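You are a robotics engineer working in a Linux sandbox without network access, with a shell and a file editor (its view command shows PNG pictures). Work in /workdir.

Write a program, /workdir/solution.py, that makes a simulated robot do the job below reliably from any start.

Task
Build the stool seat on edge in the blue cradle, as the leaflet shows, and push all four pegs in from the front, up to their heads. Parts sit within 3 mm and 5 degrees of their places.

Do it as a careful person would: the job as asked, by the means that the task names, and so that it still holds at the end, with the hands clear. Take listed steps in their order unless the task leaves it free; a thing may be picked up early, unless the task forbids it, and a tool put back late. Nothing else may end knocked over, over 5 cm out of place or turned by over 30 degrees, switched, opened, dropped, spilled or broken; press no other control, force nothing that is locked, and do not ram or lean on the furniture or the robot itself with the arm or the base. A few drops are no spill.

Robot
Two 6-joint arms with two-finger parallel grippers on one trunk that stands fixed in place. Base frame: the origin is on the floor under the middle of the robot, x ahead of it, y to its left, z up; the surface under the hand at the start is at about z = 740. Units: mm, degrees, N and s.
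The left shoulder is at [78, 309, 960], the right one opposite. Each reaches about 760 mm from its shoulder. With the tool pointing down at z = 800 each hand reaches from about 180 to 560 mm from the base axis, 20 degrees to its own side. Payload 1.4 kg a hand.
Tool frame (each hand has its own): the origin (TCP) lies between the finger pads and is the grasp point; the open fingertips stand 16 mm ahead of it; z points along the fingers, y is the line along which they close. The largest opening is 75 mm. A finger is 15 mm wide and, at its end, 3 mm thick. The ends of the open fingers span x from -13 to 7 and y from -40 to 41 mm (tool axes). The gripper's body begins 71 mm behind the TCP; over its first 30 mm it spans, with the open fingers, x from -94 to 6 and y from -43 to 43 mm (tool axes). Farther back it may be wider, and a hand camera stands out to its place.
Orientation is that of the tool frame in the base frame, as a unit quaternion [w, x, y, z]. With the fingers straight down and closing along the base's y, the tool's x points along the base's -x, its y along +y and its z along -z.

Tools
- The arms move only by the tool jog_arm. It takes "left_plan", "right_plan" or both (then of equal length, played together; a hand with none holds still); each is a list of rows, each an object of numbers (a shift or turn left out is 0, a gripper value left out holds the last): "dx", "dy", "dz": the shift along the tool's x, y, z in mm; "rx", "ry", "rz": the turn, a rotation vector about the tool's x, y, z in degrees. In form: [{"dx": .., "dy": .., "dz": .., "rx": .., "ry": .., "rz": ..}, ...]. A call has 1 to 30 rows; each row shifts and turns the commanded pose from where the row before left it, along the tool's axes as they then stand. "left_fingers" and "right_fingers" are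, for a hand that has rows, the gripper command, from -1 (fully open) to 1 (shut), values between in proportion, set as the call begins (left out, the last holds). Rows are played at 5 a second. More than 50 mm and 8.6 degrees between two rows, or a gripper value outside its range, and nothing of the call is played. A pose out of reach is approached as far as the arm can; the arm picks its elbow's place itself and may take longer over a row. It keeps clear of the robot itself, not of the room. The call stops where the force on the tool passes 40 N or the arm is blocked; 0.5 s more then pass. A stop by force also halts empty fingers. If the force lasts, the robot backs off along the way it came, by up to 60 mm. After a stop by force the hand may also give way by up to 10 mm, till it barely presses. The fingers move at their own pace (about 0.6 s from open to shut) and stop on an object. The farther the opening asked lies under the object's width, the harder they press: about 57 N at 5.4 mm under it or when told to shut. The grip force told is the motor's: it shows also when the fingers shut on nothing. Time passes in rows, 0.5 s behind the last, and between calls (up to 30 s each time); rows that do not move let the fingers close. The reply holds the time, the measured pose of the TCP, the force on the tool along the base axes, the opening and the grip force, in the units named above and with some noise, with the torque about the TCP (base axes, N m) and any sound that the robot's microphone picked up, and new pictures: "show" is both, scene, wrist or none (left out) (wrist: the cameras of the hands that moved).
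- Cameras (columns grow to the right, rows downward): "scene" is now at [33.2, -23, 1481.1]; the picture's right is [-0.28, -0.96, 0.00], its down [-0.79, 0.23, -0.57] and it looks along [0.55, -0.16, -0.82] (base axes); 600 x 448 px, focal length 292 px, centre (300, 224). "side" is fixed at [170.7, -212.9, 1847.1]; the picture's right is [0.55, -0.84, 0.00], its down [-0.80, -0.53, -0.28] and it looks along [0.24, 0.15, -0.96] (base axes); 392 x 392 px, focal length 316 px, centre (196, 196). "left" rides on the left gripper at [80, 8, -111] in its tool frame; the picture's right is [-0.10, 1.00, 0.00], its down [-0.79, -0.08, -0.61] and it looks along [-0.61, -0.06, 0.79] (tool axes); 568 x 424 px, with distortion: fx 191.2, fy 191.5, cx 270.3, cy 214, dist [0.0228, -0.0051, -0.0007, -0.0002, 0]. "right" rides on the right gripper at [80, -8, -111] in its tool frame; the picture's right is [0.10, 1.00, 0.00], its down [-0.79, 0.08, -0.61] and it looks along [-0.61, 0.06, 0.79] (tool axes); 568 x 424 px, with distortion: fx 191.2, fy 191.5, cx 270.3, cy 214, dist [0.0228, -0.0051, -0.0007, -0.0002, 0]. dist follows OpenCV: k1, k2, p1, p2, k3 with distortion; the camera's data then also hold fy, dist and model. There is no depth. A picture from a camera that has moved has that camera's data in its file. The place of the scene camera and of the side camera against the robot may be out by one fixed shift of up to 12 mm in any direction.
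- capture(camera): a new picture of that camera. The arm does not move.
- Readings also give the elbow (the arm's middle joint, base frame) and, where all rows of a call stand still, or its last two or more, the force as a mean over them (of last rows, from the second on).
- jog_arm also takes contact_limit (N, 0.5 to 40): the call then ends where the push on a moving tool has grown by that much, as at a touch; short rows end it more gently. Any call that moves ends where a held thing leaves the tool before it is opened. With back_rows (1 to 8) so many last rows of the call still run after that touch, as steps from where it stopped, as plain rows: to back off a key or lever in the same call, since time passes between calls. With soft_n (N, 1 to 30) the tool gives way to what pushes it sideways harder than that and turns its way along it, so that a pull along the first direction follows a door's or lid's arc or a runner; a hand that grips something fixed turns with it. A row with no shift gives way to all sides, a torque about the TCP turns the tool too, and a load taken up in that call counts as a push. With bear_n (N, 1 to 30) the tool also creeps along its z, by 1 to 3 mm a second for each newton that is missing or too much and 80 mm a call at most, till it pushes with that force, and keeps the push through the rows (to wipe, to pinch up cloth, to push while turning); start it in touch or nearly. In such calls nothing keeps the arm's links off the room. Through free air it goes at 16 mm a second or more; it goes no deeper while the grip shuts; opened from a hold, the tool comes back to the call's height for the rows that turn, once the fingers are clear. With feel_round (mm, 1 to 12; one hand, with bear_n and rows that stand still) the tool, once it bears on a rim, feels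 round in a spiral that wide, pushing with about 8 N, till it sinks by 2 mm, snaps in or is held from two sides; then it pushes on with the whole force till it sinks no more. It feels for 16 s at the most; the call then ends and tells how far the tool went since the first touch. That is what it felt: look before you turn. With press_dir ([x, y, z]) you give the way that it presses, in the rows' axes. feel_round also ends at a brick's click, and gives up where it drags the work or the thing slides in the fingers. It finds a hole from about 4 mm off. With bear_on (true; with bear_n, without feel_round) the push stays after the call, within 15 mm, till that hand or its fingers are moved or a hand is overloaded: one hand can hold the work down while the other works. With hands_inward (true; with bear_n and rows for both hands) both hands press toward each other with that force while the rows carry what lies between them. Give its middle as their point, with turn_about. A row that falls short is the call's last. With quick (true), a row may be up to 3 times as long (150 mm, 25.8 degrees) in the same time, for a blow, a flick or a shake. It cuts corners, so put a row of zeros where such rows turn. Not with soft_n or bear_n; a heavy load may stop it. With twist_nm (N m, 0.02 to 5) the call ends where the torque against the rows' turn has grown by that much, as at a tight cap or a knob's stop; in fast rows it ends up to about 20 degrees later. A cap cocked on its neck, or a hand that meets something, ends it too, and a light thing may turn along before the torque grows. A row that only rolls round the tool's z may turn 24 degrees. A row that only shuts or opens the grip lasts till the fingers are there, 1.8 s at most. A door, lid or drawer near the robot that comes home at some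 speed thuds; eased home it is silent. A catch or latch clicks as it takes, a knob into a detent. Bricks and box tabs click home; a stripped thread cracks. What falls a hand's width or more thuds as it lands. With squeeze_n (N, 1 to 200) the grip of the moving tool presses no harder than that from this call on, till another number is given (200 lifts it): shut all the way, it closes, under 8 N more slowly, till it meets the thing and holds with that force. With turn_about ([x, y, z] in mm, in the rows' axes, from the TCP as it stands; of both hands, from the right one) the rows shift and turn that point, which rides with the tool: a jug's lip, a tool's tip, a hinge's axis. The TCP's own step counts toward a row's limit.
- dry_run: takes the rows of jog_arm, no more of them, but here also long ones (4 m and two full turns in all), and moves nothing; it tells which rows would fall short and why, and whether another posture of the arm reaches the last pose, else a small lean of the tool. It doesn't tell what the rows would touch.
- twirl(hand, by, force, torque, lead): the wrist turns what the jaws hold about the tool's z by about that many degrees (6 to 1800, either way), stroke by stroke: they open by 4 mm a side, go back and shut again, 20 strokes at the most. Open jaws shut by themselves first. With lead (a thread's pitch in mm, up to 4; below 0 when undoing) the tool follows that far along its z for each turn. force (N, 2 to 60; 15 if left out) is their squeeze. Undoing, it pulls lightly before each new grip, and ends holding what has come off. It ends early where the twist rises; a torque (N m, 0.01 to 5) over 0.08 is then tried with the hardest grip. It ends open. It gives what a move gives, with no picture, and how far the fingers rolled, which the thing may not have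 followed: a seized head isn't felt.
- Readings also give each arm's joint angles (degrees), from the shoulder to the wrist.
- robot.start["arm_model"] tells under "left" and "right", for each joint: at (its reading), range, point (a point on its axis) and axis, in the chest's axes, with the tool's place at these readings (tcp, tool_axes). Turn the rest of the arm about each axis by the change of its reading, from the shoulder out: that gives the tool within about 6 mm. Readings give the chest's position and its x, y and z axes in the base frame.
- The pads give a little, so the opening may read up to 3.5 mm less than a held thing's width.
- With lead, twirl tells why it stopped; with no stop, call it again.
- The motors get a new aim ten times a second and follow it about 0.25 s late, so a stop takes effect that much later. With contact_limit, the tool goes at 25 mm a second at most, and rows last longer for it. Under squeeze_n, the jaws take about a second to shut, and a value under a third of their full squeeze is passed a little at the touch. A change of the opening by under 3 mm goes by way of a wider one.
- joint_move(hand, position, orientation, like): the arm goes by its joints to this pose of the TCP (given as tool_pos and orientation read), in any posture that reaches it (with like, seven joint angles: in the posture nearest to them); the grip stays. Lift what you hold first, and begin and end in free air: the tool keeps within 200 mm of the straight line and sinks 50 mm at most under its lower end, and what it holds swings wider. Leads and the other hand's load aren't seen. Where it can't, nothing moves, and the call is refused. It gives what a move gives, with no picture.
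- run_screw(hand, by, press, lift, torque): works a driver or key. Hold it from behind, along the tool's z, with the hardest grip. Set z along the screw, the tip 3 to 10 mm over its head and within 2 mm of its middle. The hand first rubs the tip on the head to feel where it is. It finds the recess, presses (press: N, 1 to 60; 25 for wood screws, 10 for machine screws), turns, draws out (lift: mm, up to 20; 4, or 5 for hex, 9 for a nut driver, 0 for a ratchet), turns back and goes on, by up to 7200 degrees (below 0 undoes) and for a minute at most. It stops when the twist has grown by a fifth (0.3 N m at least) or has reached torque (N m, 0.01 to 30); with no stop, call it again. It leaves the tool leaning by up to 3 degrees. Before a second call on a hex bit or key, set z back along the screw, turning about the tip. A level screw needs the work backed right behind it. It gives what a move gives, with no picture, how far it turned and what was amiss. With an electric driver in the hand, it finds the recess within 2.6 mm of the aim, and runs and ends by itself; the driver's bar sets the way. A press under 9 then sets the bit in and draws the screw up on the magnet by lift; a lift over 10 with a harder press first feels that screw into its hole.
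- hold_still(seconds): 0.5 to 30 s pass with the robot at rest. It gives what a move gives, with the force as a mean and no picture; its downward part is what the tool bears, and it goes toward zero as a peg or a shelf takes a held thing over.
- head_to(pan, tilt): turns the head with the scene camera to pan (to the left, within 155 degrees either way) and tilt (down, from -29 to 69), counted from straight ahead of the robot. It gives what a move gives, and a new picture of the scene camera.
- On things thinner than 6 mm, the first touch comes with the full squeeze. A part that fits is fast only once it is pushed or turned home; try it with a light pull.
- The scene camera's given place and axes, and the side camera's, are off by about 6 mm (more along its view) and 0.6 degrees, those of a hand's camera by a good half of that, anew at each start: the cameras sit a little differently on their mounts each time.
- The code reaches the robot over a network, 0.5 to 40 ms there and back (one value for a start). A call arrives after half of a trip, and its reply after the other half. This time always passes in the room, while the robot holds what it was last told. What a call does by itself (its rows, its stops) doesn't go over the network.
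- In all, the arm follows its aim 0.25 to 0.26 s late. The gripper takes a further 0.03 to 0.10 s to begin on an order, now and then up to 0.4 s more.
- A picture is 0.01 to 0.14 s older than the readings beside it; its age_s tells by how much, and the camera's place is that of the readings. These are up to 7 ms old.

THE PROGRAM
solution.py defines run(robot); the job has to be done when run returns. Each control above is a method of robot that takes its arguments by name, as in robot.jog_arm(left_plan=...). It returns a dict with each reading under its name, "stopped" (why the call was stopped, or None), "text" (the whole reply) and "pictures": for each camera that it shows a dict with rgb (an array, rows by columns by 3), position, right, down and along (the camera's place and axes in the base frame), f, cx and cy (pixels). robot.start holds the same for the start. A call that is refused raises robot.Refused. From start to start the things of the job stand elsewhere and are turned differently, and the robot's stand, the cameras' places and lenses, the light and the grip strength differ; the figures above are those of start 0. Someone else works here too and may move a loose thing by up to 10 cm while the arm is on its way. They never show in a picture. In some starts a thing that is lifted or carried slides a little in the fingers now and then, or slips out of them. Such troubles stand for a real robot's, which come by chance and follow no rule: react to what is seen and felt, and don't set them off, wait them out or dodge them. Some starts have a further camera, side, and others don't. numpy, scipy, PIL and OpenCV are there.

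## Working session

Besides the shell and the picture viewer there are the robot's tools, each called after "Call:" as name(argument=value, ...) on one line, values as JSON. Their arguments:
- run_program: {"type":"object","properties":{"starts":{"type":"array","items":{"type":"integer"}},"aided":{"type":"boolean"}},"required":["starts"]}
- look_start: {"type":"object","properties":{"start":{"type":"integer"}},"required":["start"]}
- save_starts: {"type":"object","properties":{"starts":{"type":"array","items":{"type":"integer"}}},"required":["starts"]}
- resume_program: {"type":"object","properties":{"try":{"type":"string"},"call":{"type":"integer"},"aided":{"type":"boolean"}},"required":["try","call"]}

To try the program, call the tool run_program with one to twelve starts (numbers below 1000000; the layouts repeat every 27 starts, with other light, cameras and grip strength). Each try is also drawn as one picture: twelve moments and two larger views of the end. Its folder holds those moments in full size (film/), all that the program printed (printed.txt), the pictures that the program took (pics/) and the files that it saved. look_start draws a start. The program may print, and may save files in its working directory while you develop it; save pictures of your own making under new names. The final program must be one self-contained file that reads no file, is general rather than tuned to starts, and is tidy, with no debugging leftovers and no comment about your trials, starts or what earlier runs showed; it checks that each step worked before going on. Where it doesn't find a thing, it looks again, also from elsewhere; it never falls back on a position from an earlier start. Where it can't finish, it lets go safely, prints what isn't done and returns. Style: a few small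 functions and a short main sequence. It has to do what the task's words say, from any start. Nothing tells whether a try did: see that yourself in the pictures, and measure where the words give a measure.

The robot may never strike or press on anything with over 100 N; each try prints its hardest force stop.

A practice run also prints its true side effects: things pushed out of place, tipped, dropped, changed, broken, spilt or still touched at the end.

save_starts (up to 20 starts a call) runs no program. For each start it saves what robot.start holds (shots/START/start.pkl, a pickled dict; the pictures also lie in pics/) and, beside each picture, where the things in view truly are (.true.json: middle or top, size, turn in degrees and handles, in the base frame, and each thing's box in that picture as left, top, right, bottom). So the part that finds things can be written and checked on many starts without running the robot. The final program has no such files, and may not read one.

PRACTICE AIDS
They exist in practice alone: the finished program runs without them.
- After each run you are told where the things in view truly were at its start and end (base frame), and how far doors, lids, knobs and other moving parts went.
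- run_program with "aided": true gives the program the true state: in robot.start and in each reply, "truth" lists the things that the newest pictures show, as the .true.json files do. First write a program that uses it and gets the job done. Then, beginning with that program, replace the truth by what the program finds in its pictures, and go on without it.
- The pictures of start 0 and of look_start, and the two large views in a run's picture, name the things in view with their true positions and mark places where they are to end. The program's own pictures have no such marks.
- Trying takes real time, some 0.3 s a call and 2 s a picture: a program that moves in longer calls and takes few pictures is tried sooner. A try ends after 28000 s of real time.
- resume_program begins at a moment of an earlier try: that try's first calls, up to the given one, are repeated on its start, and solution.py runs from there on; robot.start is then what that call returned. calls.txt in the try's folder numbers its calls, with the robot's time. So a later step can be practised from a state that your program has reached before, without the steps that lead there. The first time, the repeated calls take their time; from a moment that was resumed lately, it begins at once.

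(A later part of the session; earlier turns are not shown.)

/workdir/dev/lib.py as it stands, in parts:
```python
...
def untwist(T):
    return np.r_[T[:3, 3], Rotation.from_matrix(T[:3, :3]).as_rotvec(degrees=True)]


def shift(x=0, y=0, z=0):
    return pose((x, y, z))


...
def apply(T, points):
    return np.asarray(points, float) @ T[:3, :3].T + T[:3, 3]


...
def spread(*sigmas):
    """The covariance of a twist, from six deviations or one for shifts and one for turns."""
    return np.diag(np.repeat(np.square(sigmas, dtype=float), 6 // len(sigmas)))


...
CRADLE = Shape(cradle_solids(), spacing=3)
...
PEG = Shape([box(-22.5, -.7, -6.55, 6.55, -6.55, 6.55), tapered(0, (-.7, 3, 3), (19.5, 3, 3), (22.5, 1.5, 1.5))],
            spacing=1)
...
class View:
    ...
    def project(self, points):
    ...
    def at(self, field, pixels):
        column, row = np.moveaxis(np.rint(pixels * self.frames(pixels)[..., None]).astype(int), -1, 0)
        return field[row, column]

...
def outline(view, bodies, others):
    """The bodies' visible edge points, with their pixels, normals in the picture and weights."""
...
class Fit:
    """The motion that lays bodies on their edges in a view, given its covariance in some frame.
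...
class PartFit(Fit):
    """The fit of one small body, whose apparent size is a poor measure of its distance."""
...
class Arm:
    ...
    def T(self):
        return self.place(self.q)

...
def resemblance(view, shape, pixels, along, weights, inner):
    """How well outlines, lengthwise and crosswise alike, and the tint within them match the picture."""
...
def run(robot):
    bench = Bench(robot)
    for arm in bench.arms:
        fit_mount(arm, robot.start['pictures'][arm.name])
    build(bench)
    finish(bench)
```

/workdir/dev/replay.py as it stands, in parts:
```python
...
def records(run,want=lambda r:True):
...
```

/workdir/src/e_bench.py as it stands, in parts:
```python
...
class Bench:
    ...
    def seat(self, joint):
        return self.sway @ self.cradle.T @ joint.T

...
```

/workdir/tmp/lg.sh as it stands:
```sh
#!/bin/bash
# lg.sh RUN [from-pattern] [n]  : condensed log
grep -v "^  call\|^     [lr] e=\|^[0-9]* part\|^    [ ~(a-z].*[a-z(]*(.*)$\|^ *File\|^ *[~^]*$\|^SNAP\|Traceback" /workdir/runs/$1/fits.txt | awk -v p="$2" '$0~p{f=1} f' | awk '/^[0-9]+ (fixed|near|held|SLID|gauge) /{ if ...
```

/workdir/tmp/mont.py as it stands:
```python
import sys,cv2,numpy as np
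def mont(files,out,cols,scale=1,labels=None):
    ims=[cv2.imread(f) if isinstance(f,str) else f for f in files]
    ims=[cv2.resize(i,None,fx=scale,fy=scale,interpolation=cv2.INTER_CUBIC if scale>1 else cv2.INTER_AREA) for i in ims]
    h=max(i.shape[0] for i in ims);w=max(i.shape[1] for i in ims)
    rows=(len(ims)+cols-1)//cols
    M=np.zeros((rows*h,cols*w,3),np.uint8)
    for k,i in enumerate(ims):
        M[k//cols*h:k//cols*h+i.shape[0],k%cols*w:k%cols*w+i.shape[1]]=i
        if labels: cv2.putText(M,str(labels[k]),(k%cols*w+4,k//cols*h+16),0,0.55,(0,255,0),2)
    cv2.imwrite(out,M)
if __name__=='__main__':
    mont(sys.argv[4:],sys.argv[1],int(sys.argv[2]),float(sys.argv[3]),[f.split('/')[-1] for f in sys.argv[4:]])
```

Call:
run_program(starts=[1,6,9,15], aided=true)

```text
start 1: the program ran to its end; ended at 734 s after 281 calls; force stops 0; side effects: none; picture: runs/029_start1/film.png
truly, at the start (base frame, mm): seat slat middle [431.0, 316.0, 859.0], turned -83.0 degrees; seat slat middle [511.0, 326.0, 859.0], turned -83.0 degrees; seat slat middle [590.0, 335.0, 859.0], turned -83.0 degrees; mortised rail middle [481.0, -316.0, 764.0], turned -13.0 degrees; square peg middle [474.0, 211.0, 756.0], turned -83.0 degrees; square peg middle [448.0, -237.0, 756.0], turned -103.0 degrees; mortised rail middle [514.0, -384.0, 764.0], turned -22.0 degrees; square peg middle [573.0, 222.0, 756.0], turned -83.0 degrees; square peg middle [546.0, -258.0, 756.0], turned -103.0 degrees; seat cradle middle [507.0, -20.0, 770.0], turned -90.0 degrees; parts board middle [482.0, -311.0, 744.0], turned -103.0 degrees; parts board middle [516.0, 281.0, 759.0], turned -83.0 degrees
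truly, at the end (base frame, mm): seat slat middle [507.0, 52.0, 884.0], turned -90.0 degrees; seat slat middle [507.0, -20.0, 884.0], turned -90.0 degrees; seat slat middle [507.0, -92.0, 884.0], turned -90.0 degrees; mortised rail middle [507.0, -20.0, 789.0], turned 90.0 degrees; square peg middle [473.0, 211.0, 756.0], turned -83.0 degrees; square peg middle [448.0, -237.0, 756.0], turned -103.0 degrees; mortised rail middle [507.0, -20.0, 979.0], turned 90.0 degrees; square peg middle [573.0, 223.0, 756.0], turned -83.0 degrees; square peg middle [546.0, -258.0, 756.0], turned -103.0 degrees; parts board middle [482.0, -311.0, 744.0], turned -103.0 degrees; parts board middle [515.0, 281.0, 759.0], turned -83.0 degrees
survey 3 p0.37 p0.39 p0.44 p0.45 r0.61 r0.62 s0.57 s0.57 s0.59
br 1.0; left slat: the right hand does not reach far enough
survey 4 p0.43 p0.44 p0.63 p0.80 r0.63 s0.55 s0.57 s0.74
ls 1.5; ms 0.3; rs 0.8; top rail: the right hand does not reach far enough
tr 12.9; top rail: the part is not in its joint
survey 7 p0.51 p0.59 p0.71 p0.72
top rail: no such part is within reach
survey 5 p0.49 p0.54 p0.62 p0.76 r0.34
top rail: no such part is within reach
survey 5 p0.44 p0.46 p0.68 p0.76 r0.35
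top rail: no such part is within reach
Not done: top rail, left peg of the top rail, right peg of the top rail, left peg of the bottom rail, right peg of the bottom rail.

start 6: the program ran to its end; ended at 918 s after 452 calls; force stops 0; side effects: none; picture: runs/029_start6/film.png
truly, at the start (base frame, mm): seat slat middle [408.0, 326.0, 859.0], turned -82.0 degrees; seat slat middle [487.0, 337.0, 859.0], turned -82.0 degrees; seat slat middle [566.0, 348.0, 859.0], turned -82.0 degrees; mortised rail middle [507.0, -307.0, 764.0], turned 10.0 degrees; square peg middle [453.0, 221.0, 756.0], turned -82.0 degrees; square peg middle [447.0, -247.0, 756.0], turned -80.0 degrees; mortised rail middle [463.0, -438.0, 762.0], turned -25.0 degrees; square peg middle [552.0, 235.0, 756.0], turned -82.0 degrees; square peg middle [546.0, -230.0, 756.0], turned -80.0 degrees; seat cradle middle [507.0, -20.0, 770.0], turned -90.0 degrees; parts board middle [507.0, -302.0, 744.0], turned -80.0 degrees; parts board middle [493.0, 292.0, 759.0], turned -82.0 degrees
truly, at the end (base frame, mm): seat slat middle [508.0, 53.0, 884.0], turned -90.0 degrees; seat slat middle [508.0, -19.0, 884.0], turned -90.0 degrees; seat slat middle [508.0, -92.0, 884.0], turned -90.0 degrees; mortised rail middle [508.0, -20.0, 789.0], turned 90.0 degrees; square peg middle [496.0, 52.0, 979.0], turned -90.0 degrees; square peg middle [496.0, -92.0, 789.0], turned -90.0 degrees; mortised rail middle [508.0, -19.0, 979.0], turned 90.0 degrees; square peg middle [496.0, 52.0, 789.0], turned -90.0 degrees; square peg middle [496.0, -91.0, 979.0], turned -89.0 degrees; parts board middle [493.0, 292.0, 759.0], turned -82.0 degrees; parts board middle [507.0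, -303.0, 744.0], turned -80.0 degrees
survey 3 p0.48 p0.54 p0.58 p0.73 r0.57 r0.70 s0.51 s0.61 s0.70
br -0.4; ls 1.7; ms 0.2; rs 0.4; tr -0.2; lptr 6.4; lptr 0.4; right peg of the top rail: the part is not where it was
survey 3 p0.39 p0.43 p0.46
rptr 2.4; rptr 1.2; lpbr 8.7; lpbr 1.2; rpbr 5.3; rpbr 1.1; The seat is built and all four pegs are home.

start 9: the program ran to its end; ended at 1037 s after 428 calls; force stops 0; side effects: seat peg is still touched; picture: runs/029_start9/film.png
truly, at the start (base frame, mm): seat slat middle [460.0, 286.0, 859.0], turned -95.0 degrees; seat slat middle [540.0, 279.0, 859.0], turned -95.0 degrees; seat slat middle [619.0, 273.0, 859.0], turned -95.0 degrees; mortised rail middle [507.0, -342.0, 764.0], turned 0.0 degrees; square peg middle [481.0, 174.0, 756.0], turned -95.0 degrees; square peg middle [458.0, -272.0, 756.0], turned -90.0 degrees; mortised rail middle [507.0, -410.0, 764.0], turned 0.0 degrees; square peg middle [580.0, 165.0, 756.0], turned -95.0 degrees; square peg middle [558.0, -272.0, 756.0], turned -90.0 degrees; parts board middle [507.0, -337.0, 744.0], turned -90.0 degrees; parts board middle [536.0, 235.0, 759.0], turned -95.0 degrees
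truly, at the end (base frame, mm): seat slat middle [558.0, 3.0, 884.0], turned -90.0 degrees; seat slat middle [558.0, -69.0, 884.0], turned -90.0 degrees; seat slat middle [558.0, -142.0, 884.0], turned -90.0 degrees; mortised rail middle [557.0, -70.0, 789.0], turned 90.0 degrees; square peg middle [546.0, 3.0, 979.0], turned -92.0 degrees; square peg middle [244.0, -462.0, 1013.0], turned -99.0 degrees; mortised rail middle [558.0, -69.0, 979.0], turned -90.0 degrees; square peg middle [579.0, 166.0, 756.0], turned -95.0 degrees; square peg middle [558.0, -273.0, 756.0], turned -90.0 degrees; parts board middle [508.0, -338.0, 744.0], turned -90.0 degrees; parts board middle [534.0, 235.0, 759.0], turned -95.0 degrees
survey 7 p0.62 p0.62 p0.71 r0.82 r0.84 s0.63 s0.64 s0.66
bottom rail: the right arm stopped: stopped in row 11 (right hand): the held thing left the tool; the commanded pose is now the measured one
survey 3 p0.53 p0.54 p0.66 p0.70 r0.74 r0.81 s0.46 s0.50 s0.60
br -0.2; ls 0.2; middle slat: the right arm stopped: out of reach
survey 5 p0.50 p0.56 p0.59 p0.68 r0.81 s0.63 s0.66
ms 0.5; rs 1.8; tr 10.8; tr -1.5; lptr 7.1; left peg of the top rail: the part is not in its joint
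survey 7 p0.44 p0.60 p0.80
left peg of the top rail: the part cannot be lined up
left peg of the top rail: the part cannot be lined up
left peg of the top rail: the part cannot be lined up
Not done: left peg of the top rail, right peg of the top rail, left peg of the bottom rail, right peg of the bottom rail.

start 15: the program ran to its end; ended at 867 s after 419 calls; force stops 0; side effects: none; picture: runs/029_start15/film.png
truly, at the start (base frame, mm): seat slat middle [424.0, 406.0, 859.0], turned -90.0 degrees; seat slat middle [504.0, 406.0, 859.0], turned -90.0 degrees; seat slat middle [584.0, 405.0, 859.0], turned -90.0 degrees; mortised rail middle [497.0, -232.0, 764.0], turned -19.0 degrees; square peg middle [454.0, 296.0, 756.0], turned -90.0 degrees; square peg middle [472.0, -149.0, 756.0], turned -109.0 degrees; mortised rail middle [563.0, -388.0, 752.0], turned 2.0 degrees; square peg middle [554.0, 295.0, 756.0], turned -90.0 degrees; square peg middle [567.0, -182.0, 756.0], turned -109.0 degrees; parts board middle [498.0, -227.0, 744.0], turned -109.0 degrees; parts board middle [504.0, 361.0, 759.0], turned -90.0 degrees
truly, at the end (base frame, mm): seat slat middle [508.0, 152.0, 884.0], turned -90.0 degrees; seat slat middle [508.0, 80.0, 884.0], turned -90.0 degrees; seat slat middle [508.0, 8.0, 884.0], turned -90.0 degrees; mortised rail middle [508.0, 80.0, 789.0], turned 90.0 degrees; square peg middle [496.0, 152.0, 789.0], turned -90.0 degrees; square peg middle [495.0, 151.0, 979.0], turned -90.0 degrees; mortised rail middle [508.0, 80.0, 979.0], turned -90.0 degrees; square peg middle [496.0, 8.0, 979.0], turned -90.0 degrees; square peg middle [496.0, 8.0, 789.0], turned -91.0 degrees; parts board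 middle [502.0, 360.0, 759.0], turned -90.0 degrees; parts board middle [498.0, -225.0, 744.0], turned -108.0 degrees
survey 3 p0.41 p0.46 p0.51 p0.51 r0.63 r0.76 s0.53 s0.55 s0.67
br -0.8; ls -0.1; ms 0.7; rs 0.2; tr -0.0; lptr 4.5; lptr 0.3; rptr 7.1; rptr 0.2; lpbr 6.3; lpbr 0.9; rpbr 3.4; rpbr 1.1; The seat is built and all four pegs are home.
```

```bash
cd /workdir; cp -r src src_v3; tmp/lg.sh 029_start1 "## left slat" 6 250;  tmp/lg.sh 029_start1 "## top rail" 32 250
```

```text
 |## left slat None |pick 1.5 right [452.81 282.86 867.65] [ -4. 0. -11. 0. 106. 0.]26 f0.00/0 |sight True 0.0 [463.7 303.97 864.9 ] [0.41 1.58 0.44 0.6 0.13 2.52]
27 f0.00/0 |sight True 0.1 [466.4 303.81 864.78] [0.3 1.33 0.87 0.65 0.1 2.27] |!! home if joint in bench.built else insert)(bench, joint) |<run_path>.Setback: the right hand does not reach far enough |## left slat None |cradle [np.float64(0.83), np.
29 f0.77/562
30 f0.78/455
31 f0.74/460 |pick 1.6 left [446.94 312.71 860.99] [ -4. 0. -23. 0. 112. 0.]
32 f0.57/345 |sight True 0.6 [447.71 313.45 862.75] [1.31 0.1 0.37 0.07 0.29 0.84]

 |## top rail None |pick 2.4 right [ 530.73 -386.96 762.29] [ 0. 0. 4.2 -98.86 98.86 44.01]94 f0.00/0 |sight True 0.31 [ 525.53 -384.25 761.72] [0.95 0.33 0.78 0.79 0.37 0.06]
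95 f0.00/0 |sight True 0.31 [ 525.72 -385.69 762.25] [0.77 0.26 0.37 0.54 0.25 0.05]
96 f0.00/0 |sight True 0.22 [ 525.81 -385.25 762.97] [0.73 0.31 0.16 0.11 0.06 0.12] |miss [ 1.6 -0.2 0.1 -0.3 0.4 0.2]
97 f0.00/0 h0.60/117 |picked [-1.6 -0.2 -0.2 0.5 -0.4 -0.1] |effort 1.3 False
98 f0.70/446 n0.70/445 h0.86/355 | l [-6.9 0.9 44.9 -0.9 -0.6 0.4] [46.2 7.4] sway [ 0.1 0. -0. 0.1]
99 f0.50/446 n0.66/441 h0.79/305 | l [-2.9 -0.7 29.3 0.5 -0.7 -0.6] [30.2 3.6] sway [2.4 0.8 0.1 0.9] |<run_path>.Setback: the right hand does not reach far enough |## top rail None |effort 2.6 None
100 f0.66/381 n0.67/381 h0.76/345 | l [-3.4 -1.6 36.7 -1.1 1.3 -0.3] [38.5 4.1] sway [-0. -0.1 -0. -0.1]
101 f0.61/380 n0.63/379 h0.78/271 | l [ 1.4 -0. 31.4 -1.1 0.4 0.2] [33. 1.7] sway [ 0.2 -0.1 0. 0. ]
102 f0.62/388 n0.65/377 h0.77/276 | l [ 0.8 1.3 33.1 -0.1 0.2 0.1] [33.2 1.3] sway [ 0.6 -0. -0.1 0.2]
103 f0.60/386 n0.64/386 h0.76/288 | l [-0.5 -1.1 36.3 0. 0.5 0. ] [36.3 1.1] sway [ 0.1 0.1 0.1 -0. ]
104 f0.59/349 n0.68/349 h0.79/267 | l [ 0.4 -0.1 24.3 -0.2 0.3 0.2] [24.7 0.5] sway [ 0. 0.3 -0. -0. ] | push 24.7 0 slat[-15 75 144]0 rail[-15 4 262]0
105 f0.54/277 n0.66/277 h0.71/270 | l [ 0.1 0.1 12.5 -0.3 0.7 0.2] [12.9 0.4] sway [-0.1 0.4 -0. -0.1] | push 12.9 0 slat[-15 76 144]0 rail[-15 4 251]0
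106 f0.36/384 n0.43/381 |## top rail 12.920491375728238
107 f0.76/636
108 f0.47/264 n0.48/264 |<run_path>.Setback: the part is not in its joint |## top rail None |cradle [np.float64(0.73), np.float64(0.35), np.float64(0.32), np.float64(0.73), np.float64(0.73)]
109 f0.49/425
110 f0.70/803
111 f0.51/515
112 f0.66/739
113 f0.57/621
114 f0.65/754 |<run_path>.Setback: no such part is within reach |## top rail None |cradle [np.float64(0.73), np.float64(0.56), np.float64(0.36), np.float64(0.73), np.float64(0.73)]
115 f0.51/865
116 f0.69/794
117 f0.64/675
118 f0.68/845 |<run_path>.Setback: no such part is within reach |## top rail None |cradle [np.float64(0.73), np.float64(0.35), np.float64(0.36), np.float64(0.73), np.float64(0.73)]
119 f0.55/702
120 f0.64/693
121 f0.60/696
122 f0.66/1089 |<run_path>.Setback: no such part is within reach
```

```bash
cd /workdir && grep -A14 '^!!' runs/029_start1/fits.txt | grep "line\|Setback" | head -12; grep -B1 -A3 "out of reach" runs/029_start9/fits.txt | cut -c1-250 | head -20;  tmp/lg.sh 029_start9 "## top rail" 70 250 | tail -n +8
```

```text
  File "solution.py", line 1432, in insert
  File "solution.py", line 1317, in fetch
  File "solution.py", line 1214, in pick
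  File "solution.py", line 1178, in close_on
  File "solution.py", line 578, in settle
    start = self.line(shift(*-back * way) @ goal)
  File "solution.py", line 1521, in build
  File "solution.py", line 1442, in insert
    togo = push_in(bench, joint, arm, eyes, line_up(bench, joint, arm, eyes))
  File "solution.py", line 1386, in line_up
  File "solution.py", line 578, in settle
    start = self.line(shift(*-back * way) @ goal)
  File "solution.py", line 532, in play
    raise Setback(f"the {self.name} arm stopped: {reply['stopped'] or 'out of reach'}")
<run_path>.Setback: the right arm stopped: stopped in row 11 (right hand): the held thing left the tool; the commanded pose is now the measured one

  call 46 jog_arm t=189.8  [] w=75.1,0.0 
--
pick 0.8 left [550.43 289.55 860.  ] [ -8.   0. -23.   0. 112.   0.]
  call 123 jog_arm t=362.2  ['right hand out of reach, approached as far as the arm can'] w=64.1,74.5 
t: 362.2
left_tool_pos: [499.2, -6.1, 911.4]
left_orientation: [0.565, -0.024, 0.825, -0.004]
--
right_elbow: [34.2, -301.9, 1221.3]
right hand out of reach, approached as far as the arm can: row 10 (row 10: the arm would meet the robot's body; short by 7.0 mm and 1.0 degrees)
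right joints allow a turn about the tool's z of: [120.0, -120.0]
chest position: [-0.2, -0.1, 960.0]
chest axes: [[1.0, 0.0, 0.0], [0.0, 1.0, 0.0], [0.0, 0.0, 1.0]]
--
  File "solution.py", line 532, in play
    raise Setback(f"the {self.name} arm stopped: {reply['stopped'] or 'out of reach'}")
102 f0.77/579 |sight True 0.23 [ 400.9 27.35 1027.63] [0.85 0.6 0.26 0.16 0.18 0.12] |miss [ 4.2 5.6 1.6 -0.6 0.3 -1. ]
103 f0.76/597 |sight True 0.27 [ 401.05 27.37 1027.59] [0.8 0.57 0.26 0.15 0.17 0.13] |miss [ 1.2 3.2 -0.2 -0.2 0.3 -0.3]
104 f0.76/639 h0.85/131 |taken [-0.9 0. 0. -0.1 -0.2 0.5] |effort 0.2 False
105 f0.50/474 n0.74/476 h0.75/172 | r [-7.1 -0.4 53.9 -0.3 -2.7 0.4] [54.4 7. ] sway [ 7.3 -0.8 -0.3 1.5]
106 f0.50/455 n0.76/460 h0.83/181 | r [ 0.6 -0.6 29.3 0.5 0.2 -0.5] [30.1 1.3] sway [ 7.8 -0.9 -0.4 1.6]
107 f0.49/485 n0.73/479 h0.81/190 | r [ 0.4 -3.9 31.1 -0.5 0.2 -0.5] [31.9 4. ] sway [ 8. -1.1 -0.1 1.6]
108 f0.46/486 n0.75/480 h0.84/183 | r [ 3.5 1.7 30.4 -0.1 0.5 -0.3] [30.5 3.8] sway [ 7.2 -1. -0.3 1.5]
109 f0.47/488 n0.75/487 h0.83/184 | r [ 2.1 -1.5 30.6 0.2 0.1 0. ] [30.8 2.1] sway [ 7.3 -1.1 -0.3 1.5]
110 f0.50/488 n0.73/487 h0.82/189 | r [ 2.2 -0.6 33.3 -0. 0.1 0.4] [33.3 2.9] sway [ 7.4 -1. -0.2 1.5]
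111 f0.51/490 n0.74/490 h0.81/187 | r [ 0.6 -1.4 33.8 -0.3 -0.2 -0.3] [34.2 1.5] sway [ 7.7 -0.9 -0.1 1.5]
112 f0.44/490 n0.80/453 h0.84/173 | r [-0.3 -0.1 27.9 -0.2 -1.7 -0.5] [28.1 1. ] sway [10.8 -1. -0. 2.4] | push 28.1 0 slat[ -5 64 144]1 rail[ -2 -9 266]1
113 f0.34/488 n0.51/468 h0.86/165 | r [ 8.8 -1.1 16.3 0.2 1.3 -0.2] [16.7 8.8] sway [ 4.3 -0. 0.2 1.3] | push 16.7 0 slat[ -4 64 144]1 rail[ 0 -8 254]2
114 f0.47/430 n0.77/409 h0.82/135 | r [-0.8 0.2 10.3 -0.3 0.1 -0. ] [10.8 0.9] sway [ 8.4 -1.1 -0.4 1.8] | push 10.8 0 slat[ -7 64 144]0 rail[ -6 -8 248]1
115 f0.36/494 n0.46/495 |## top rail 10.77561306142804
116 f0.51/651
117 f0.57/387 n0.59/397 g0.88/228 | gauge left -1.5 [ 0.1 -0.1 -1.7 0.2 -0. -0.4] slat[ -6 64 144]0 rail[ -6 -8 239]0 |## left peg of the top rail None |pick 1.2 left [489.62 183.3 754.23] [-20.5 0. 12. 0. 135. 0. ]
118 f0.66/873 |sight True 0.25 [490.67 183.21 754.98] [3.23 0.59 2.55 0.87 0.67 0.63]
119 f0.67/815 |sight True 0.03 [488.61 184.01 757.95] [2.49 0.47 1.16 0.85 0.57 0.54]
120 f0.66/673 |sight True 0.01 [487.4 184.8 758.77] [2.23 0.4 0.53 0.8 0.55 0.58] |miss [-0. 0.6 1.1 -0.3 -0.5 0.1]
121 f0.70/837 h0.83/24 |picked [ 0.2 0. -1.1 -0.8 0.5 -0.1] |effort 0.0 False
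122 f0.82/267 n0.74/509
123 f0.00/0 n0.75/331
122 h0.87/24 | l [-51.4 -0.1 1.2 -0.2 -1.1 0.9] [51.4 1.6] sway [ 3.8 -0.1 1.2 1.1]
123 h0.82/23 | r [-49.1 -0.6 0.7 -0.4 -0.8 0.5] [49.1 1. ] sway [8.1 0.1 1. 1.6]
124 f0.82/220 n0.70/545
125 f0.00/0 n0.73/324
124 h0.83/27 | l [-30.5 -0.3 0.9 0.6 0.4 -0.4] [30.5 0.8] sway [4.2 0. 1.2 1.3]
125 h0.80/23 | r [-30.4 -0.4 1. 0.5 0.3 -0.5] [30.4 0.9] sway [8.5 0.6 0.7 1.6]
126 f0.78/165 n0.71/570
127 f0.00/0 n0.73/320
126 h0.86/27 | l [-22.1 0.1 0. 0.1 0.6 -0.1] [22.1 0.2] sway [3.9 0. 1. 1.2]
127 h0.76/22 | r [-22.1 0.1 -0. 0.1 0.3 -0.1] [22.1 0.2] sway [8.4 0.6 0.7 1.7] | push 22.1 0 peg[-40 63 239]90 rail[ -6 -8 239]0
128 f0.74/106 n0.73/610
129 f0.00/0 n0.78/316
128 h0.90/27 | l [-12. 0.5 0.2 -0.3 0.2 -0.1] [12. 0.5] sway [3.8 0.2 1.1 1.1]
129 h0.71/18 | r [-12.1 0.6 0.2 -0.2 0.1 -0.1] [12.1 0.6] sway [8.7 0.2 0.8 1.6] | push 12.1 0 peg[-29 64 239]90 rail[ -6 -8 239]0
130 f0.76/93 n0.72/629
131 f0.00/0 n0.76/300
130 h0.85/27 | l [-7. 0.3 0. -0.1 -0.3 0.1] [7. 0.3] sway [6. 0.3 1.5 1.8]
131 h0.74/20 | r [-7.1 0.4 -0.2 0. -0.2 0.1] [7.1 0.4] sway [11.2 -0.2 1.1 2.3] | push 7.1 0 peg[-22 64 239]90 rail[ -4 -8 239]1
132 f0.00/0 n0.74/311 g0.43/35 | gauge right 7.1 [-8.3 -0. -0.2 -0. 0.2 -0.1] peg[-25 63 238]94 rail[ -6 -8 239]0 |## left peg of the top rail 7.086899139242327
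133 f0.67/890
134 f0.00/0 n0.76/567 g0.48/42 | gauge right 7.1 [-1.7 -0.2 -0.4 0.4 -1.9 1. ] peg[-25 63 238]94 rail[ -6 -8 239]0 |<run_path>.Setback: the part is not in its joint |## left peg of the top rail None |cradle [np.float64(0.78), np.float64(0.29), np.flo
135 f0.66/540
136 f0.64/664
137 f0.72/483
138 f0.68/491
139 f0.70/440
140 f0.59/784 |pick 1.2 right [ 462.14 -262.42 754.61] [-20.5 0. 12. 0. 135. 0. ]
141 f0.60/938 |sight True 0.12 [ 463.43 -263.31 756.19] [3.08 0.2 2.52 0.85 0.64 0.56]
142 f0.62/880 |sight True 0.06 [ 461.93 -263.79 757.84] [2.42 0.18 1.18 0.8 0.51 0.46]
143 f0.68/673 |sight True 0.01 [ 460.85 -264.11 758.53] [2.18 0.24 0.54 0.77 0.52 0.56] |miss [-0.1 -0.6 1.6 0.1 -0.3 -0. ]
144 f0.62/946 S0.85/29 |picked [ 0.1 0.3 -2.5 1.1 1.9 0.3] |effort 0.4 False
145 f0.69/75 n0.69/515
146 f0.78/342 n0.79/309
145 h0.81/29 | r [-47.4 -2.8 5.6 0.7 -2.3 -0.6] [47.4 6.5] sway [4.5 2.2 0.3 1.1]
146 h0.84/36 | l [-47.7 -2.9 6. 0.7 -2.4 -0.5] [47.7 6.9] sway [ 4.4 -0.9 0.4 1.2]
147 f0.72/59 n0.71/629
148 f0.75/343 n0.79/287
147 h0.82/30 | r [-41.1 1.5 4.7 1. -4.6 0.1] [41.1 6.5] sway [18.1 2.1 -0.1 5.1]
148 h0.82/31 | l [-41.2 1.4 5. 1. -5.2 0.3] [41.3 7. ] sway [17.5 -0.6 1.3 5.2]
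149 f0.71/62 n0.72/672
150 f0.63/342 n0.81/304
```

```bash
cd /workdir && python3 tmp/mont.py tmp/m.jpg 2 0.55 runs/029_start9/ov/{132,134}.jpg runs/029_start1/ov/{106,108}.jpg
```

```text
(no output)
```

View /workdir/tmp/m.jpg

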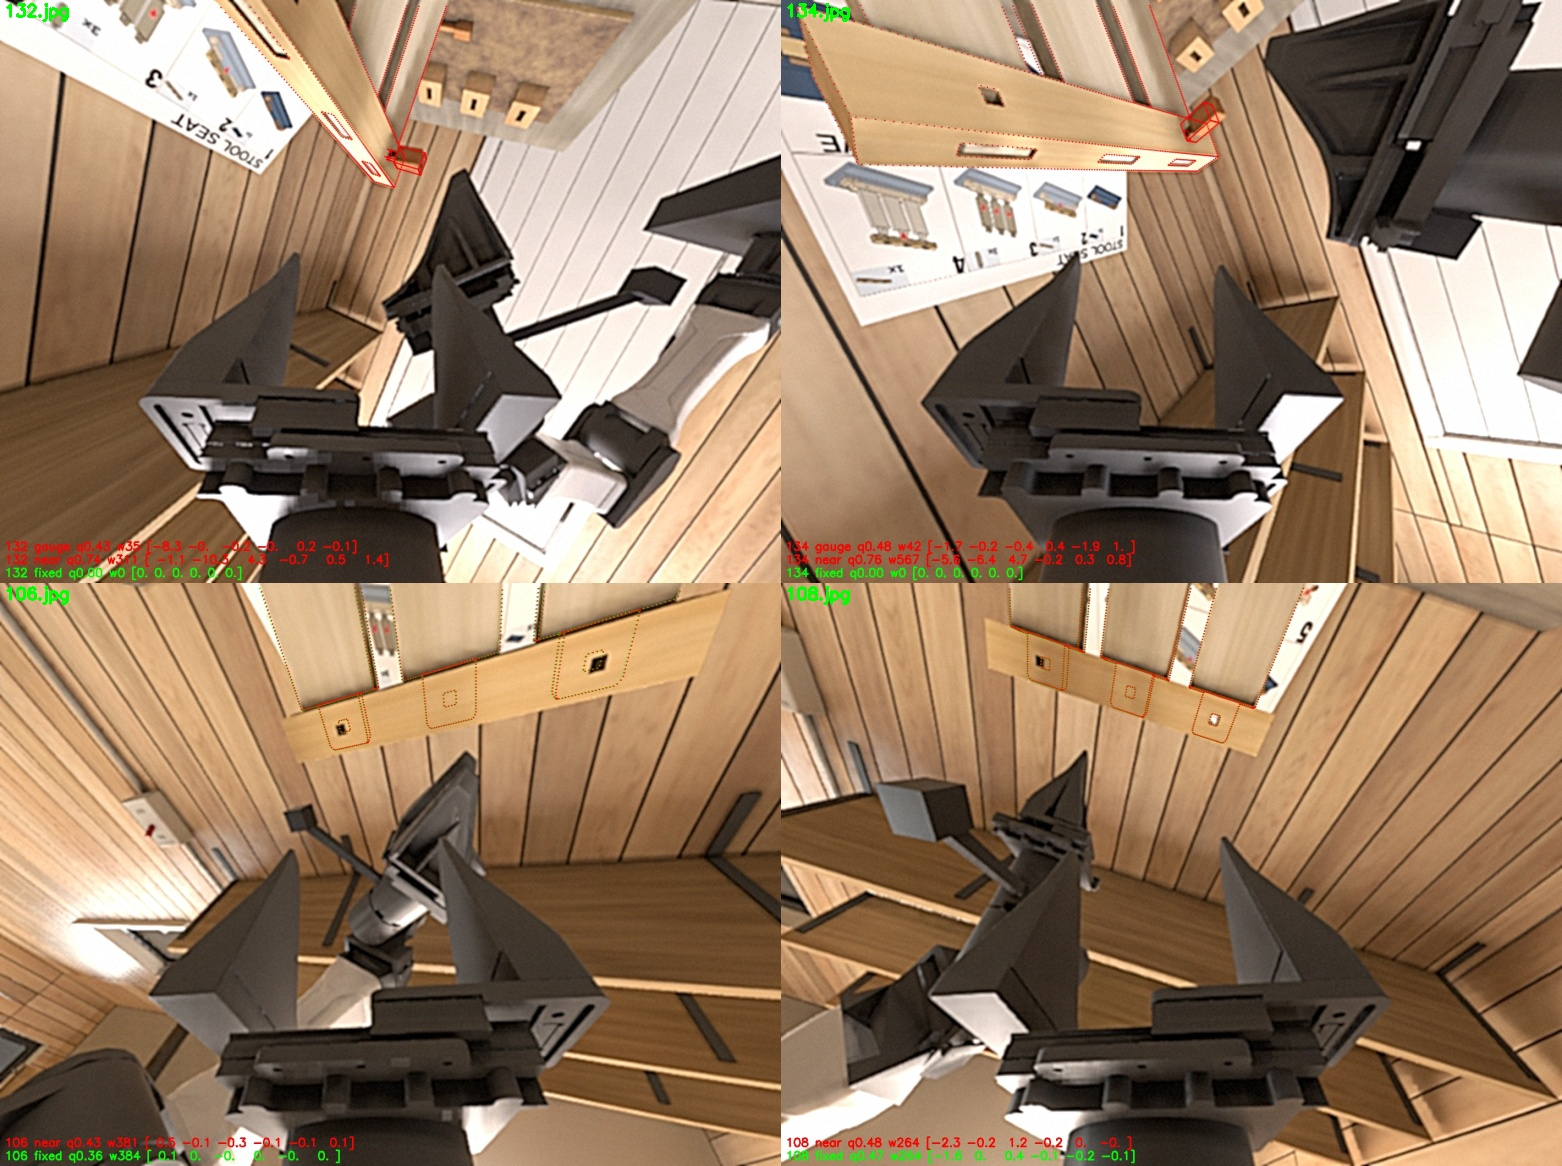

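```bash
cd /workdir && export OMP_NUM_THREADS=1 OPENBLAS_NUM_THREADS=1 && cat > tmp/g1.py <<'EOF'
import sys;sys.path[:0]=['/workdir/dev','/workdir/tmp']
from replay import *
def job(run):
    R=records(run,lambda r:r['what'] in('near','gauge','held','SLID'));out=[]
    by={}
    for r in R: by.setdefault(r['n'],{})[r['what']]=r
    for n,d in by.items():
        g=d.get('gauge') or d.get('held')
        if not g or 'near' not in d or g['names']!=['PEG']: continue
        rail=d['near']['bodies'][0][1];l=apply(inv(rail),g['bodies'][0][1][:3,3]);seat=rail@shift(-11.3,72*np.sign(l[1]),0)
        if 'gauge' not in d and (l[0]>-50 or g['load']): continue
        others=[b for b in g['others'] if b[0] is CRADLE or b[0] is PEG and 0]+[(s,T) for s,T in d['near']['bodies']]
        if 'gauge' not in d: others+=g['bodies']
        along=np.eye(6)[0];play=spread(.35,.3+60/PEG.size)+25*np.outer(along,along)
        f=max((PartFit(g['view'],PEG,T,T@shift(x=13.5),play,others) for T in(seat,seat@shift(x=-8))),key=lambda f:f.quality)
        v=g['view'];inner=apply(f.T,PEG.core);_,px,nm,w=outline(v,[(PEG,f.raw)],others)
        tint=np.median(v.at(v.tint,v.project(inner)),0)
        out.append(f"{run[-3:]} {n} {'P' if 'gauge' in d else '-'} old{g['q']:.2f} new{f.quality:.2f}/{f.weight:.0f} {untwist(inv(seat)@f.T).round(1)} like{resemblance(v,PEG,px,nm@(1j,-1),w,v.project(inner)):.2f} {tint.round(2)}")
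    return '\n'.join(out)
if __name__=='__main__':
    from multiprocessing import Pool
    print(*Pool(2).map(job,['029_start6','029_start15','029_start9']),sep='\n')
EOF
python3 tmp/g1.py | sed 's/  */ /g'
```

```text
rt6 115 - old0.84 new0.45/32 [ 3.9 0.2 0.5 -0.3 1.8 -0.8] like0.20 [ 0.28 0.41 -0.66]
rt6 128 P old0.47 new0.84/48 [-7.4 0.6 -1. 1.2 -4. -2.6] like0.07 [ 0.55 0.72 -1.57]
rt6 130 P old0.60 new0.78/39 [-7.3 0.1 -1. 2.4 -3.8 -0.5] like0.35 [ 0.51 0.63 -1.23]
rt6 131 P old0.42 new0.77/43 [-6.4 -0.1 -0.9 2.5 -3.7 0.3] like0.35 [ 0.51 0.64 -1.27]
rt6 132 P old0.71 new0.77/41 [-3.3 0. -0.6 2.2 -2.4 -0.1] like0.39 [ 0.5 0.65 -1.29]
rt6 133 P old0.74 new0.78/41 [-0.3 -0.1 -0.5 2.2 -1.3 0.2] like0.36 [ 0.51 0.65 -1.35]
rt6 145 - old0.79 new0.44/28 [ 0.6 -0.4 0.2 0.8 0.8 1.5] like0.00 [ 0.26 0.41 -0.78]
rt6 160 P old0.73 new0.75/35 [-2.4 0. -0.2 -1.7 -0.9 -0. ] like0.23 [ 0.61 0.86 -1.69]
rt6 162 P old0.76 new0.79/31 [-2.1 -0.1 -0.3 -1.5 -1.1 0.4] like0.29 [ 0.61 0.82 -1.64]
rt6 163 P old0.75 new0.79/31 [-2. -0.1 -0.3 -1.6 -1.2 0.3] like0.28 [ 0.62 0.85 -1.61]
rt6 164 P old0.75 new0.79/25 [-1.5 0.4 -0.1 -1.5 -0.3 -1.7] like0.29 [ 0.58 0.74 -1.48]
rt6 171 - old0.68 new0.40/16 [-6.1 -0.1 -0.3 0.2 -1.3 0.3] like0.04 [ 0.28 0.46 -1.22]
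rt6 180 P old0.52 new0.56/18 [-8.4 0.3 -0.3 0.4 -1.2 -1.2] like0.10 [ 0.52 0.69 -1.55]
rt6 182 P old0.59 new0.60/20 [-9. 0.1 -0.1 0.3 -0.5 -0.5] like0.12 [ 0.52 0.64 -1.67]
rt6 183 P old0.62 new0.65/20 [-2.5 0.1 0.2 1. 0.7 -0.5] like0.10 [ 0.54 0.73 -1.75]
rt6 189 - old0.70 new0.44/30 [-2.5 -0.3 0.5 -1. 1.7 1.2] like0.03 [ 0.22 0.36 -1.1 ]
rt6 204 P old0.72 new0.80/28 [-5.3 0.1 -0.7 -0.5 -2.4 -0.2] like0.21 [ 0.63 0.92 -2.03]
rt6 206 P old0.62 new0.62/18 [-3.4 -0.1 -0. -0.7 -0. 0.3] like0.00 [ 0.59 0.72 -1.66]
rt6 207 P old0.77 new0.79/12 [-1.8 0.3 -0.1 -0. -0.3 -1.3] like0.00 [ 0.62 0.9 -1.85]
t15 107 - old0.79 new0.37/19 [-3.6 0. 0.2 -0. 0.6 -0. ] like0.04 [ 0.29 0.42 -1.15]
t15 122 P old0.66 new0.67/18 [-4.3 0.1 0. -0.9 -0.1 -0.5] like0.09 [ 0.49 0.53 -1.56]
t15 124 P old0.62 new0.77/39 [-3.6 0.1 -0.8 3.2 -2.5 -0.6] like0.13 [ 0.49 0.53 -1.44]
t15 125 P old0.59 new0.78/42 [-3.2 -0.1 -0.6 3. -2.2 0.2] like0.10 [ 0.5 0.54 -1.53]
t15 126 P old0.74 new0.82/41 [-0. 0.4 -0.6 2.9 -2.1 -1.7] like0.18 [ 0.48 0.51 -1.41]
t15 133 - old0.70 new0.30/43 [-5.4 -0.2 -0.2 0.3 -0.8 0.9] like0.00 [ 0.25 0.42 -0.77]
t15 144 P old0.57 new0.69/48 [-5.7 0.2 -1.1 2.3 -4.1 -0.8] like0.46 [ 0.44 0.54 -1.07]
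t15 146 P old0.57 new0.80/55 [-5.9 0.1 -1.1 3.5 -4. -0.6] like0.61 [ 0.44 0.53 -0.96]
t15 147 P old0.54 new0.79/54 [-5.3 -0. -1.1 3.5 -4.1 -0. ] like0.41 [ 0.45 0.53 -1.15]
t15 148 P old0.58 new0.77/52 [-3.8 -0. -0.9 3.3 -3.3 0.2] like0.54 [ 0.45 0.53 -1.03]
t15 149 P old0.72 new0.80/52 [ 0.1 0.2 -0.7 3.3 -2.5 -1.1] like0.49 [ 0.45 0.53 -1.09]
t15 156 - old0.73 new0.42/16 [-2.1 0.1 0.4 -0.1 1.4 -0.3] like0.00 [ 0.24 0.36 -1.1 ]
t15 167 P old0.70 new0.71/22 [-6.2 0.1 0. 0.5 -0.1 -0.5] like0.24 [ 0.45 0.51 -1.3 ]
t15 169 P old0.73 new0.77/29 [-5.7 0.3 0. 1.9 -0.4 -0.9] like0.32 [ 0.44 0.51 -1.26]
t15 170 P old0.73 new0.79/27 [-0.9 0.2 0.1 2.5 0.5 -1. ] like0.32 [ 0.45 0.49 -1.33]
t15 189 P old0.76 new0.82/22 [-3.2 -0. -0.4 -0.8 -1.3 0.2] like0.26 [ 0.52 0.56 -1.58]
t15 191 P old0.86 new0.88/33 [-3.8 -0.2 -0.5 -0.7 -1.6 1.1] like0.14 [ 0.59 0.73 -1.95]
t15 192 P old0.84 new0.86/33 [-1.2 0.2 -0.3 -1.1 -1.1 -0.7] like0.17 [ 0.61 0.77 -2. ]
rt9 123 - old0.82 new0.29/26 [ 1.1 0.2 0.1 -0.3 0.5 -0.9] like0.00 [ 0.26 0.39 -0.76]
rt9 132 P old0.43 new0.73/29 [-8.2 -0.1 -1. 1.6 -4. 0.6] like0.28 [ 0.59 0.72 -1.36]
rt9 134 P old0.48 new0.75/47 [-7.7 0.1 -0.8 2.9 -3.8 -0.2] like0.40 [ 0.57 0.67 -1.29]
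rt9 146 - old0.84 new0.60/29 [-1.3 0.4 -1.3 -0.9 -4.8 -1.6] like0.03 [ 0.52 0.76 -1.88]
```

```bash
cd /workdir && export OMP_NUM_THREADS=1 OPENBLAS_NUM_THREADS=1 && cat > tmp/g2.py <<'EOF'
import sys;sys.path[:0]=['/workdir/dev','/workdir/tmp']
from replay import *
def job(run):
    R=records(run,lambda r:r['what']=='fixed' and r['w']>40);out=[];last={}
    for r in R:
        new=r['arm'] not in last or np.abs(last[r['arm']]-r['reading']).max()>15;last[r['arm']]=r['reading']
        if not new: continue
        T=r['T']@inv(r['mount'])
        f=max((Fit(r['view'],r['bodies'],T,spread(4,.8),r['others']) for _ in range(2)),key=lambda f:f.quality)
        out.append((r['n'],r['arm'][0],r['q'],f.quality,r['w'],r['twist'],f.twist))
    A=np.array([o[5] for o in out[8:]])
    return f'{run} n={len(out)} innov rms {np.sqrt((A**2).mean(0)).round(2)}\n'+'\n'.join(f'  {o[0]} {o[1]} {o[2]:.2f}->{o[3]:.2f} w{o[4]:.0f} {o[5].round(1)} + {o[6].round(1)}' for o in out if o[3]-o[2]>.04 or o[2]<.5)
if __name__=='__main__':
    from multiprocessing import Pool
    print(*Pool(2).map(job,['029_start6','029_start15','029_start9','029_start1']),sep='\n')
EOF
python3 tmp/g2.py | sed 's/  */ /g'
```

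```text
029_start6 n=45 innov rms [1.5 1.45 1.34 0.23 0.31 0.27]
 28 l 0.60->0.66 w138 [-0.1 -0.9 -1.2 0.3 0.2 -0.5] + [-2.2 0.3 -3.1 -0.6 0.5 0.4]
 30 l 0.53->0.64 w176 [-0.1 0.2 -0.1 -0. 0.2 -0.3] + [-1.5 4.5 -2.6 0.1 0.8 -0.1]
 31 l 0.71->0.77 w396 [-2.2 0.2 0.1 0. 0.1 0.1] + [-0.6 -0.4 1.6 -0.4 0.9 0. ]
 32 r 0.48->0.64 w601 [-3.1 1.2 -1.2 0.3 -0.2 -0.2] + [ 3.4 2.8 -2.3 0. -0.4 -1.2]
 46 l 0.50->0.59 w330 [ 0.3 0.6 0.1 -0. 0.4 -0.5] + [-4.8 3.6 4.5 1.5 0.9 0.8]
 51 r 0.53->0.59 w651 [-1. -0.3 -2.8 0.3 -0. 0.3] + [-1.2 -0.3 0.3 -0.1 0.2 0.2]
 67 l 0.75->0.82 w62 [ 1.2 0.2 -0.3 0. 0.2 -0.3] + [ 3. 0.6 -0.4 -0. -0.3 -0.6]
 72 l 0.56->0.65 w838 [ 0.1 0.9 -0.4 -0.4 0.1 0.2] + [-1. 0.6 1.7 -0.1 0.8 -0.3]
 98 l 0.70->0.74 w369 [-1.1 -0.5 3.5 -0.1 -0.3 -0.1] + [-0.7 -0.5 1.6 -0.2 0.4 0.2]
 129 l 0.62->0.67 w983 [-2.6 0.7 -0.7 -0.1 -0.2 0.1] + [-2.7 -0.9 0.3 -0.3 0.8 0.1]
 134 r 0.47->0.63 w1058 [ 1.7 -0.3 1.3 0. 0.5 0.4] + [-1.6 -0.4 -0.8 -0.1 1. -0.2]
 138 l 0.59->0.71 w947 [-1.7 1.5 -0.4 -0.2 -0.3 0.3] + [-5. -1.2 -1.5 -0.2 1.2 -0.1]
 139 r 0.60->0.70 w960 [ 2.5 -1.8 -0.5 0.1 0.8 0.2] + [-3.9 -0.6 1.1 -0.4 1. -0.3]
 140 r 0.51->0.62 w984 [ 0.9 -0.5 -0.2 0. 0.5 0.3] + [-1.5 0.2 0.6 0. 0.8 -0.3]
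 161 r 0.57->0.64 w870 [-0.8 1. 0.3 -0.3 0. -0.1] + [-4.4 1.4 1.3 0.5 1.5 0. ]
 181 l 0.60->0.64 w594 [-0.2 0.2 -0.7 -0. -0. -0.1] + [-1.7 1.2 0.7 0.6 0.7 0.6]
 182 r 0.59->0.64 w612 [ 1.5 0.4 -0.7 -0.1 0.5 -0.1] + [-1. 0.7 -0.6 -0. 0.6 0.3]
 184 r 0.57->0.63 w874 [ 1. 0.2 0.2 -0.1 0.5 0.1] + [-2. -1. -0.7 -0.2 0.7 -0.2]
 188 r 0.57->0.63 w742 [ 0.4 -0.4 0.7 0.1 -0.1 0.1] + [-1.7 0.4 -0.3 0.2 1.4 -0.2]
 189 l 0.40->0.68 w992 [ 2.3 2. -1.1 -0.4 0.3 0.4] + [-1.8 3.6 -0.2 1.4 0.4 -1.4]
 206 l 0.53->0.62 w785 [-0.1 2. 0.7 -0. 0.2 -0. ] + [-1.5 0.1 -0.8 0.6 0.6 -0.7]
029_start15 n=44 innov rms [1.73 1.36 1.27 0.27 0.23 0.39]
 12 r 0.51->0.65 w132 [-0.2 -1.6 -0.2 0.2 0.2 -0.1] + [ 0.9 -0.6 -3.2 1.1 0.4 0.5]
 24 l 0.65->0.69 w364 [ 1.6 -0.4 -3.8 0.2 0.1 -0.4] + [-0.5 0.9 -4.9 -0.5 0.2 0.1]
 25 l 0.62->0.72 w274 [ 0.6 -1.7 -1.6 0.1 0.1 -0.1] + [-3.1 -2.4 0.2 -0.7 1.2 -0.1]
 27 l 0.64->0.70 w257 [ 0.8 0.5 -0.6 -0.3 0.4 -0.8] + [-1.2 -0.1 -1.9 -0.4 0.5 0.1]
 29 r 0.65->0.70 w344 [-0.5 -1.6 -0.8 -0.1 0.2 -0. ] + [ 1.1 -1.5 -1.7 -0.2 0. 0.4]
 45 r 0.62->0.68 w380 [-1.4 -1.5 -0.8 -0.3 0.2 0.2] + [-0.1 -0.6 0.7 -0.1 0.2 0.2]
 146 r 0.71->0.79 w137 [-0.7 0.9 -1.8 -0.2 -0.2 -0.2] + [ 1.4 2.5 -2.9 0.5 -0.4 -0.1]
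 155 l 0.63->0.69 w731 [-2.2 -0.5 0.3 0.2 -0. 0.2] + [-0.2 -2.2 -1. -0.6 0.9 -0.2]
 156 r 0.61->0.65 w927 [ 1.5 -2.5 -1.3 0.2 0.4 0.3] + [-0.5 -0.2 -1. -0.3 -0.1 0.2]
 171 r 0.53->0.64 w125 [ 2.1 -0.8 0.4 0.1 0.3 -0. ] + [ 0.1 -5.8 -6.3 -0.3 0.3 0.1]
 175 r 0.61->0.66 w754 [ 0.6 -1.6 1.9 -0. 0.4 -0.6] + [-0.7 -0. -0.2 -0.1 0.8 -0.2]
 190 r 0.58->0.63 w654 [ 1. -1.6 1.1 0.3 0. -0.1] + [-1.6 -0.8 0.6 -0.4 0.8 -0.4]
 191 l 0.56->0.66 w1008 [-1.9 1.2 0.6 -0. -0.3 -0.8] + [-0.9 0.9 -0.7 0.6 0.3 -0.2]
029_start9 n=54 innov rms [1.33 1.37 0.8 0.18 0.22 0.25]
 41 l 0.63->0.68 w264 [-0.4 0.7 -0.3 -0.1 -0. -0.2] + [-0.2 2.5 -2.2 -0. 0.7 -0.3]
 42 l 0.67->0.74 w402 [-2.1 -0.6 0.3 0.1 -0. -0.1] + [-0.7 -0.5 0.1 -0.4 0.9 -0. ]
 56 l 0.71->0.75 w810 [-2.5 -0.7 0.2 0.2 -0.1 -0. ] + [-2.6 -3.3 -2.7 -0.9 0.7 -0.1]
 57 r 0.63->0.70 w674 [ 0.7 -1. -1.5 -0. 0.2 0.2] + [-4. -1.9 -0.6 -0.3 1.1 -0.1]
 78 l 0.62->0.66 w343 [ 1.4 -0.7 -0.1 0.1 0.4 -0.7] + [-3.6 2.6 -3.3 -0.3 0.6 0.8]
 95 r 0.52->0.62 w747 [ 2.6 -1.5 -1.8 0.1 0.5 0.1] + [-1.3 -0.5 3.1 -0.8 0.3 -0.1]
 105 r 0.50->0.78 w474 [-1.1 2.9 -0.7 -0.4 -0.1 -0.1] + [-4.6 -0.8 7.3 0.8 0.8 0.3]
 116 r 0.51->0.78 w651 [-2.9 -0.4 -1.5 -0. -0.3 -0.4] + [-2.2 2.5 6.7 0.1 0.4 0.1]
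 117 l 0.57->0.62 w387 [-1.2 0.3 0.1 -0.1 -0.1 0.1] + [-2.3 -0.7 1.8 -0.5 1.1 -0.2]
 118 l 0.66->0.71 w873 [-1. -0.2 -0.5 -0.2 0. -0.2] + [-0.1 0.4 -2.6 -0.2 0.8 -0.2]
 133 l 0.67->0.73 w890 [-1.3 -0.1 -0.2 -0. -0. 0. ] + [-2.2 -0.9 0.9 -0.2 0.7 0.1]
 135 l 0.66->0.76 w540 [ 0. 0. 0.5 -0.2 0.1 0.3] + [-2.5 1.7 -3.2 0.3 1.1 -0. ]
 137 l 0.72->0.77 w483 [0.3 0.2 0.2 0.2 0.2 0.1] + [-2.5 0.6 -0.3 0.3 0.7 -0.2]
 140 r 0.59->0.70 w784 [ 0.9 -0.3 0. 0.1 0.2 0.1] + [-3.3 -4.1 -1.3 -0.5 1. -0.2]
 145 r 0.69->0.79 w75 [-1.2 1.1 0.5 -0.2 -0.3 0.2] + [ 0.7 2.4 1.7 0.3 -0.2 -0.4]
 149 r 0.71->0.77 w62 [-1. 0.4 -0.9 -0. -0.2 -0.1] + [ 1. 2.3 0.5 0.6 -0.3 -0. ]
029_start1 n=43 innov rms [1.8 1.51 1.01 0.34 0.24 0.23]
 33 l 0.55->0.59 w183 [ 0.9 1.6 -0.8 -0.3 0.4 -0.5] + [ 0.8 1.5 0.5 0.2 0.6 -0.5]
 36 l 0.54->0.59 w139 [ 2.2 -0.1 -0.3 -0. 0.4 0. ] + [ 0.8 -2.5 2.5 -0.7 0.2 -0.7]
 52 l 0.50->0.55 w348 [ 0.6 0. 0.1 0. 0.3 -0.5] + [-1.1 3. 2.7 1. 0.4 0.1]
 53 l 0.69->0.81 w72 [ 0.5 0.1 0.5 -0.1 0.1 -0.2] + [ 2.5 -0.6 3.4 0.4 -0.2 -0.6]
 58 l 0.61->0.68 w565 [-0.4 -0.8 0.3 -0. -0. -0. ] + [-0.9 -0.2 1.5 -0.2 1.1 0. ]
 108 l 0.47->0.48 w264 [-1.6 0. 0.4 -0.1 -0.2 -0.1] + [-0.9 2.6 -0.2 1. 0.3 0.2]
 109 l 0.49->0.52 w425 [-3.5 1.2 0.6 -0.1 -0.4 -0.2] + [-2.4 0.7 1.3 0.5 0.7 0.5]
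 111 l 0.51->0.67 w515 [-0.3 0. 0.3 0.2 0.1 -0. ] + [-2.6 4.4 -0.1 1.1 0.6 0. ]
 113 l 0.57->0.64 w621 [-0.8 -0.1 -0.4 -0. -0.2 -0. ] + [-6.1 2.5 1.9 0.6 1.3 0.2]
 119 l 0.55->0.63 w702 [-2.1 1.1 0.7 -0.1 -0.3 -0.1] + [-3.6 0.7 0.4 0.4 0.9 0.5]
```

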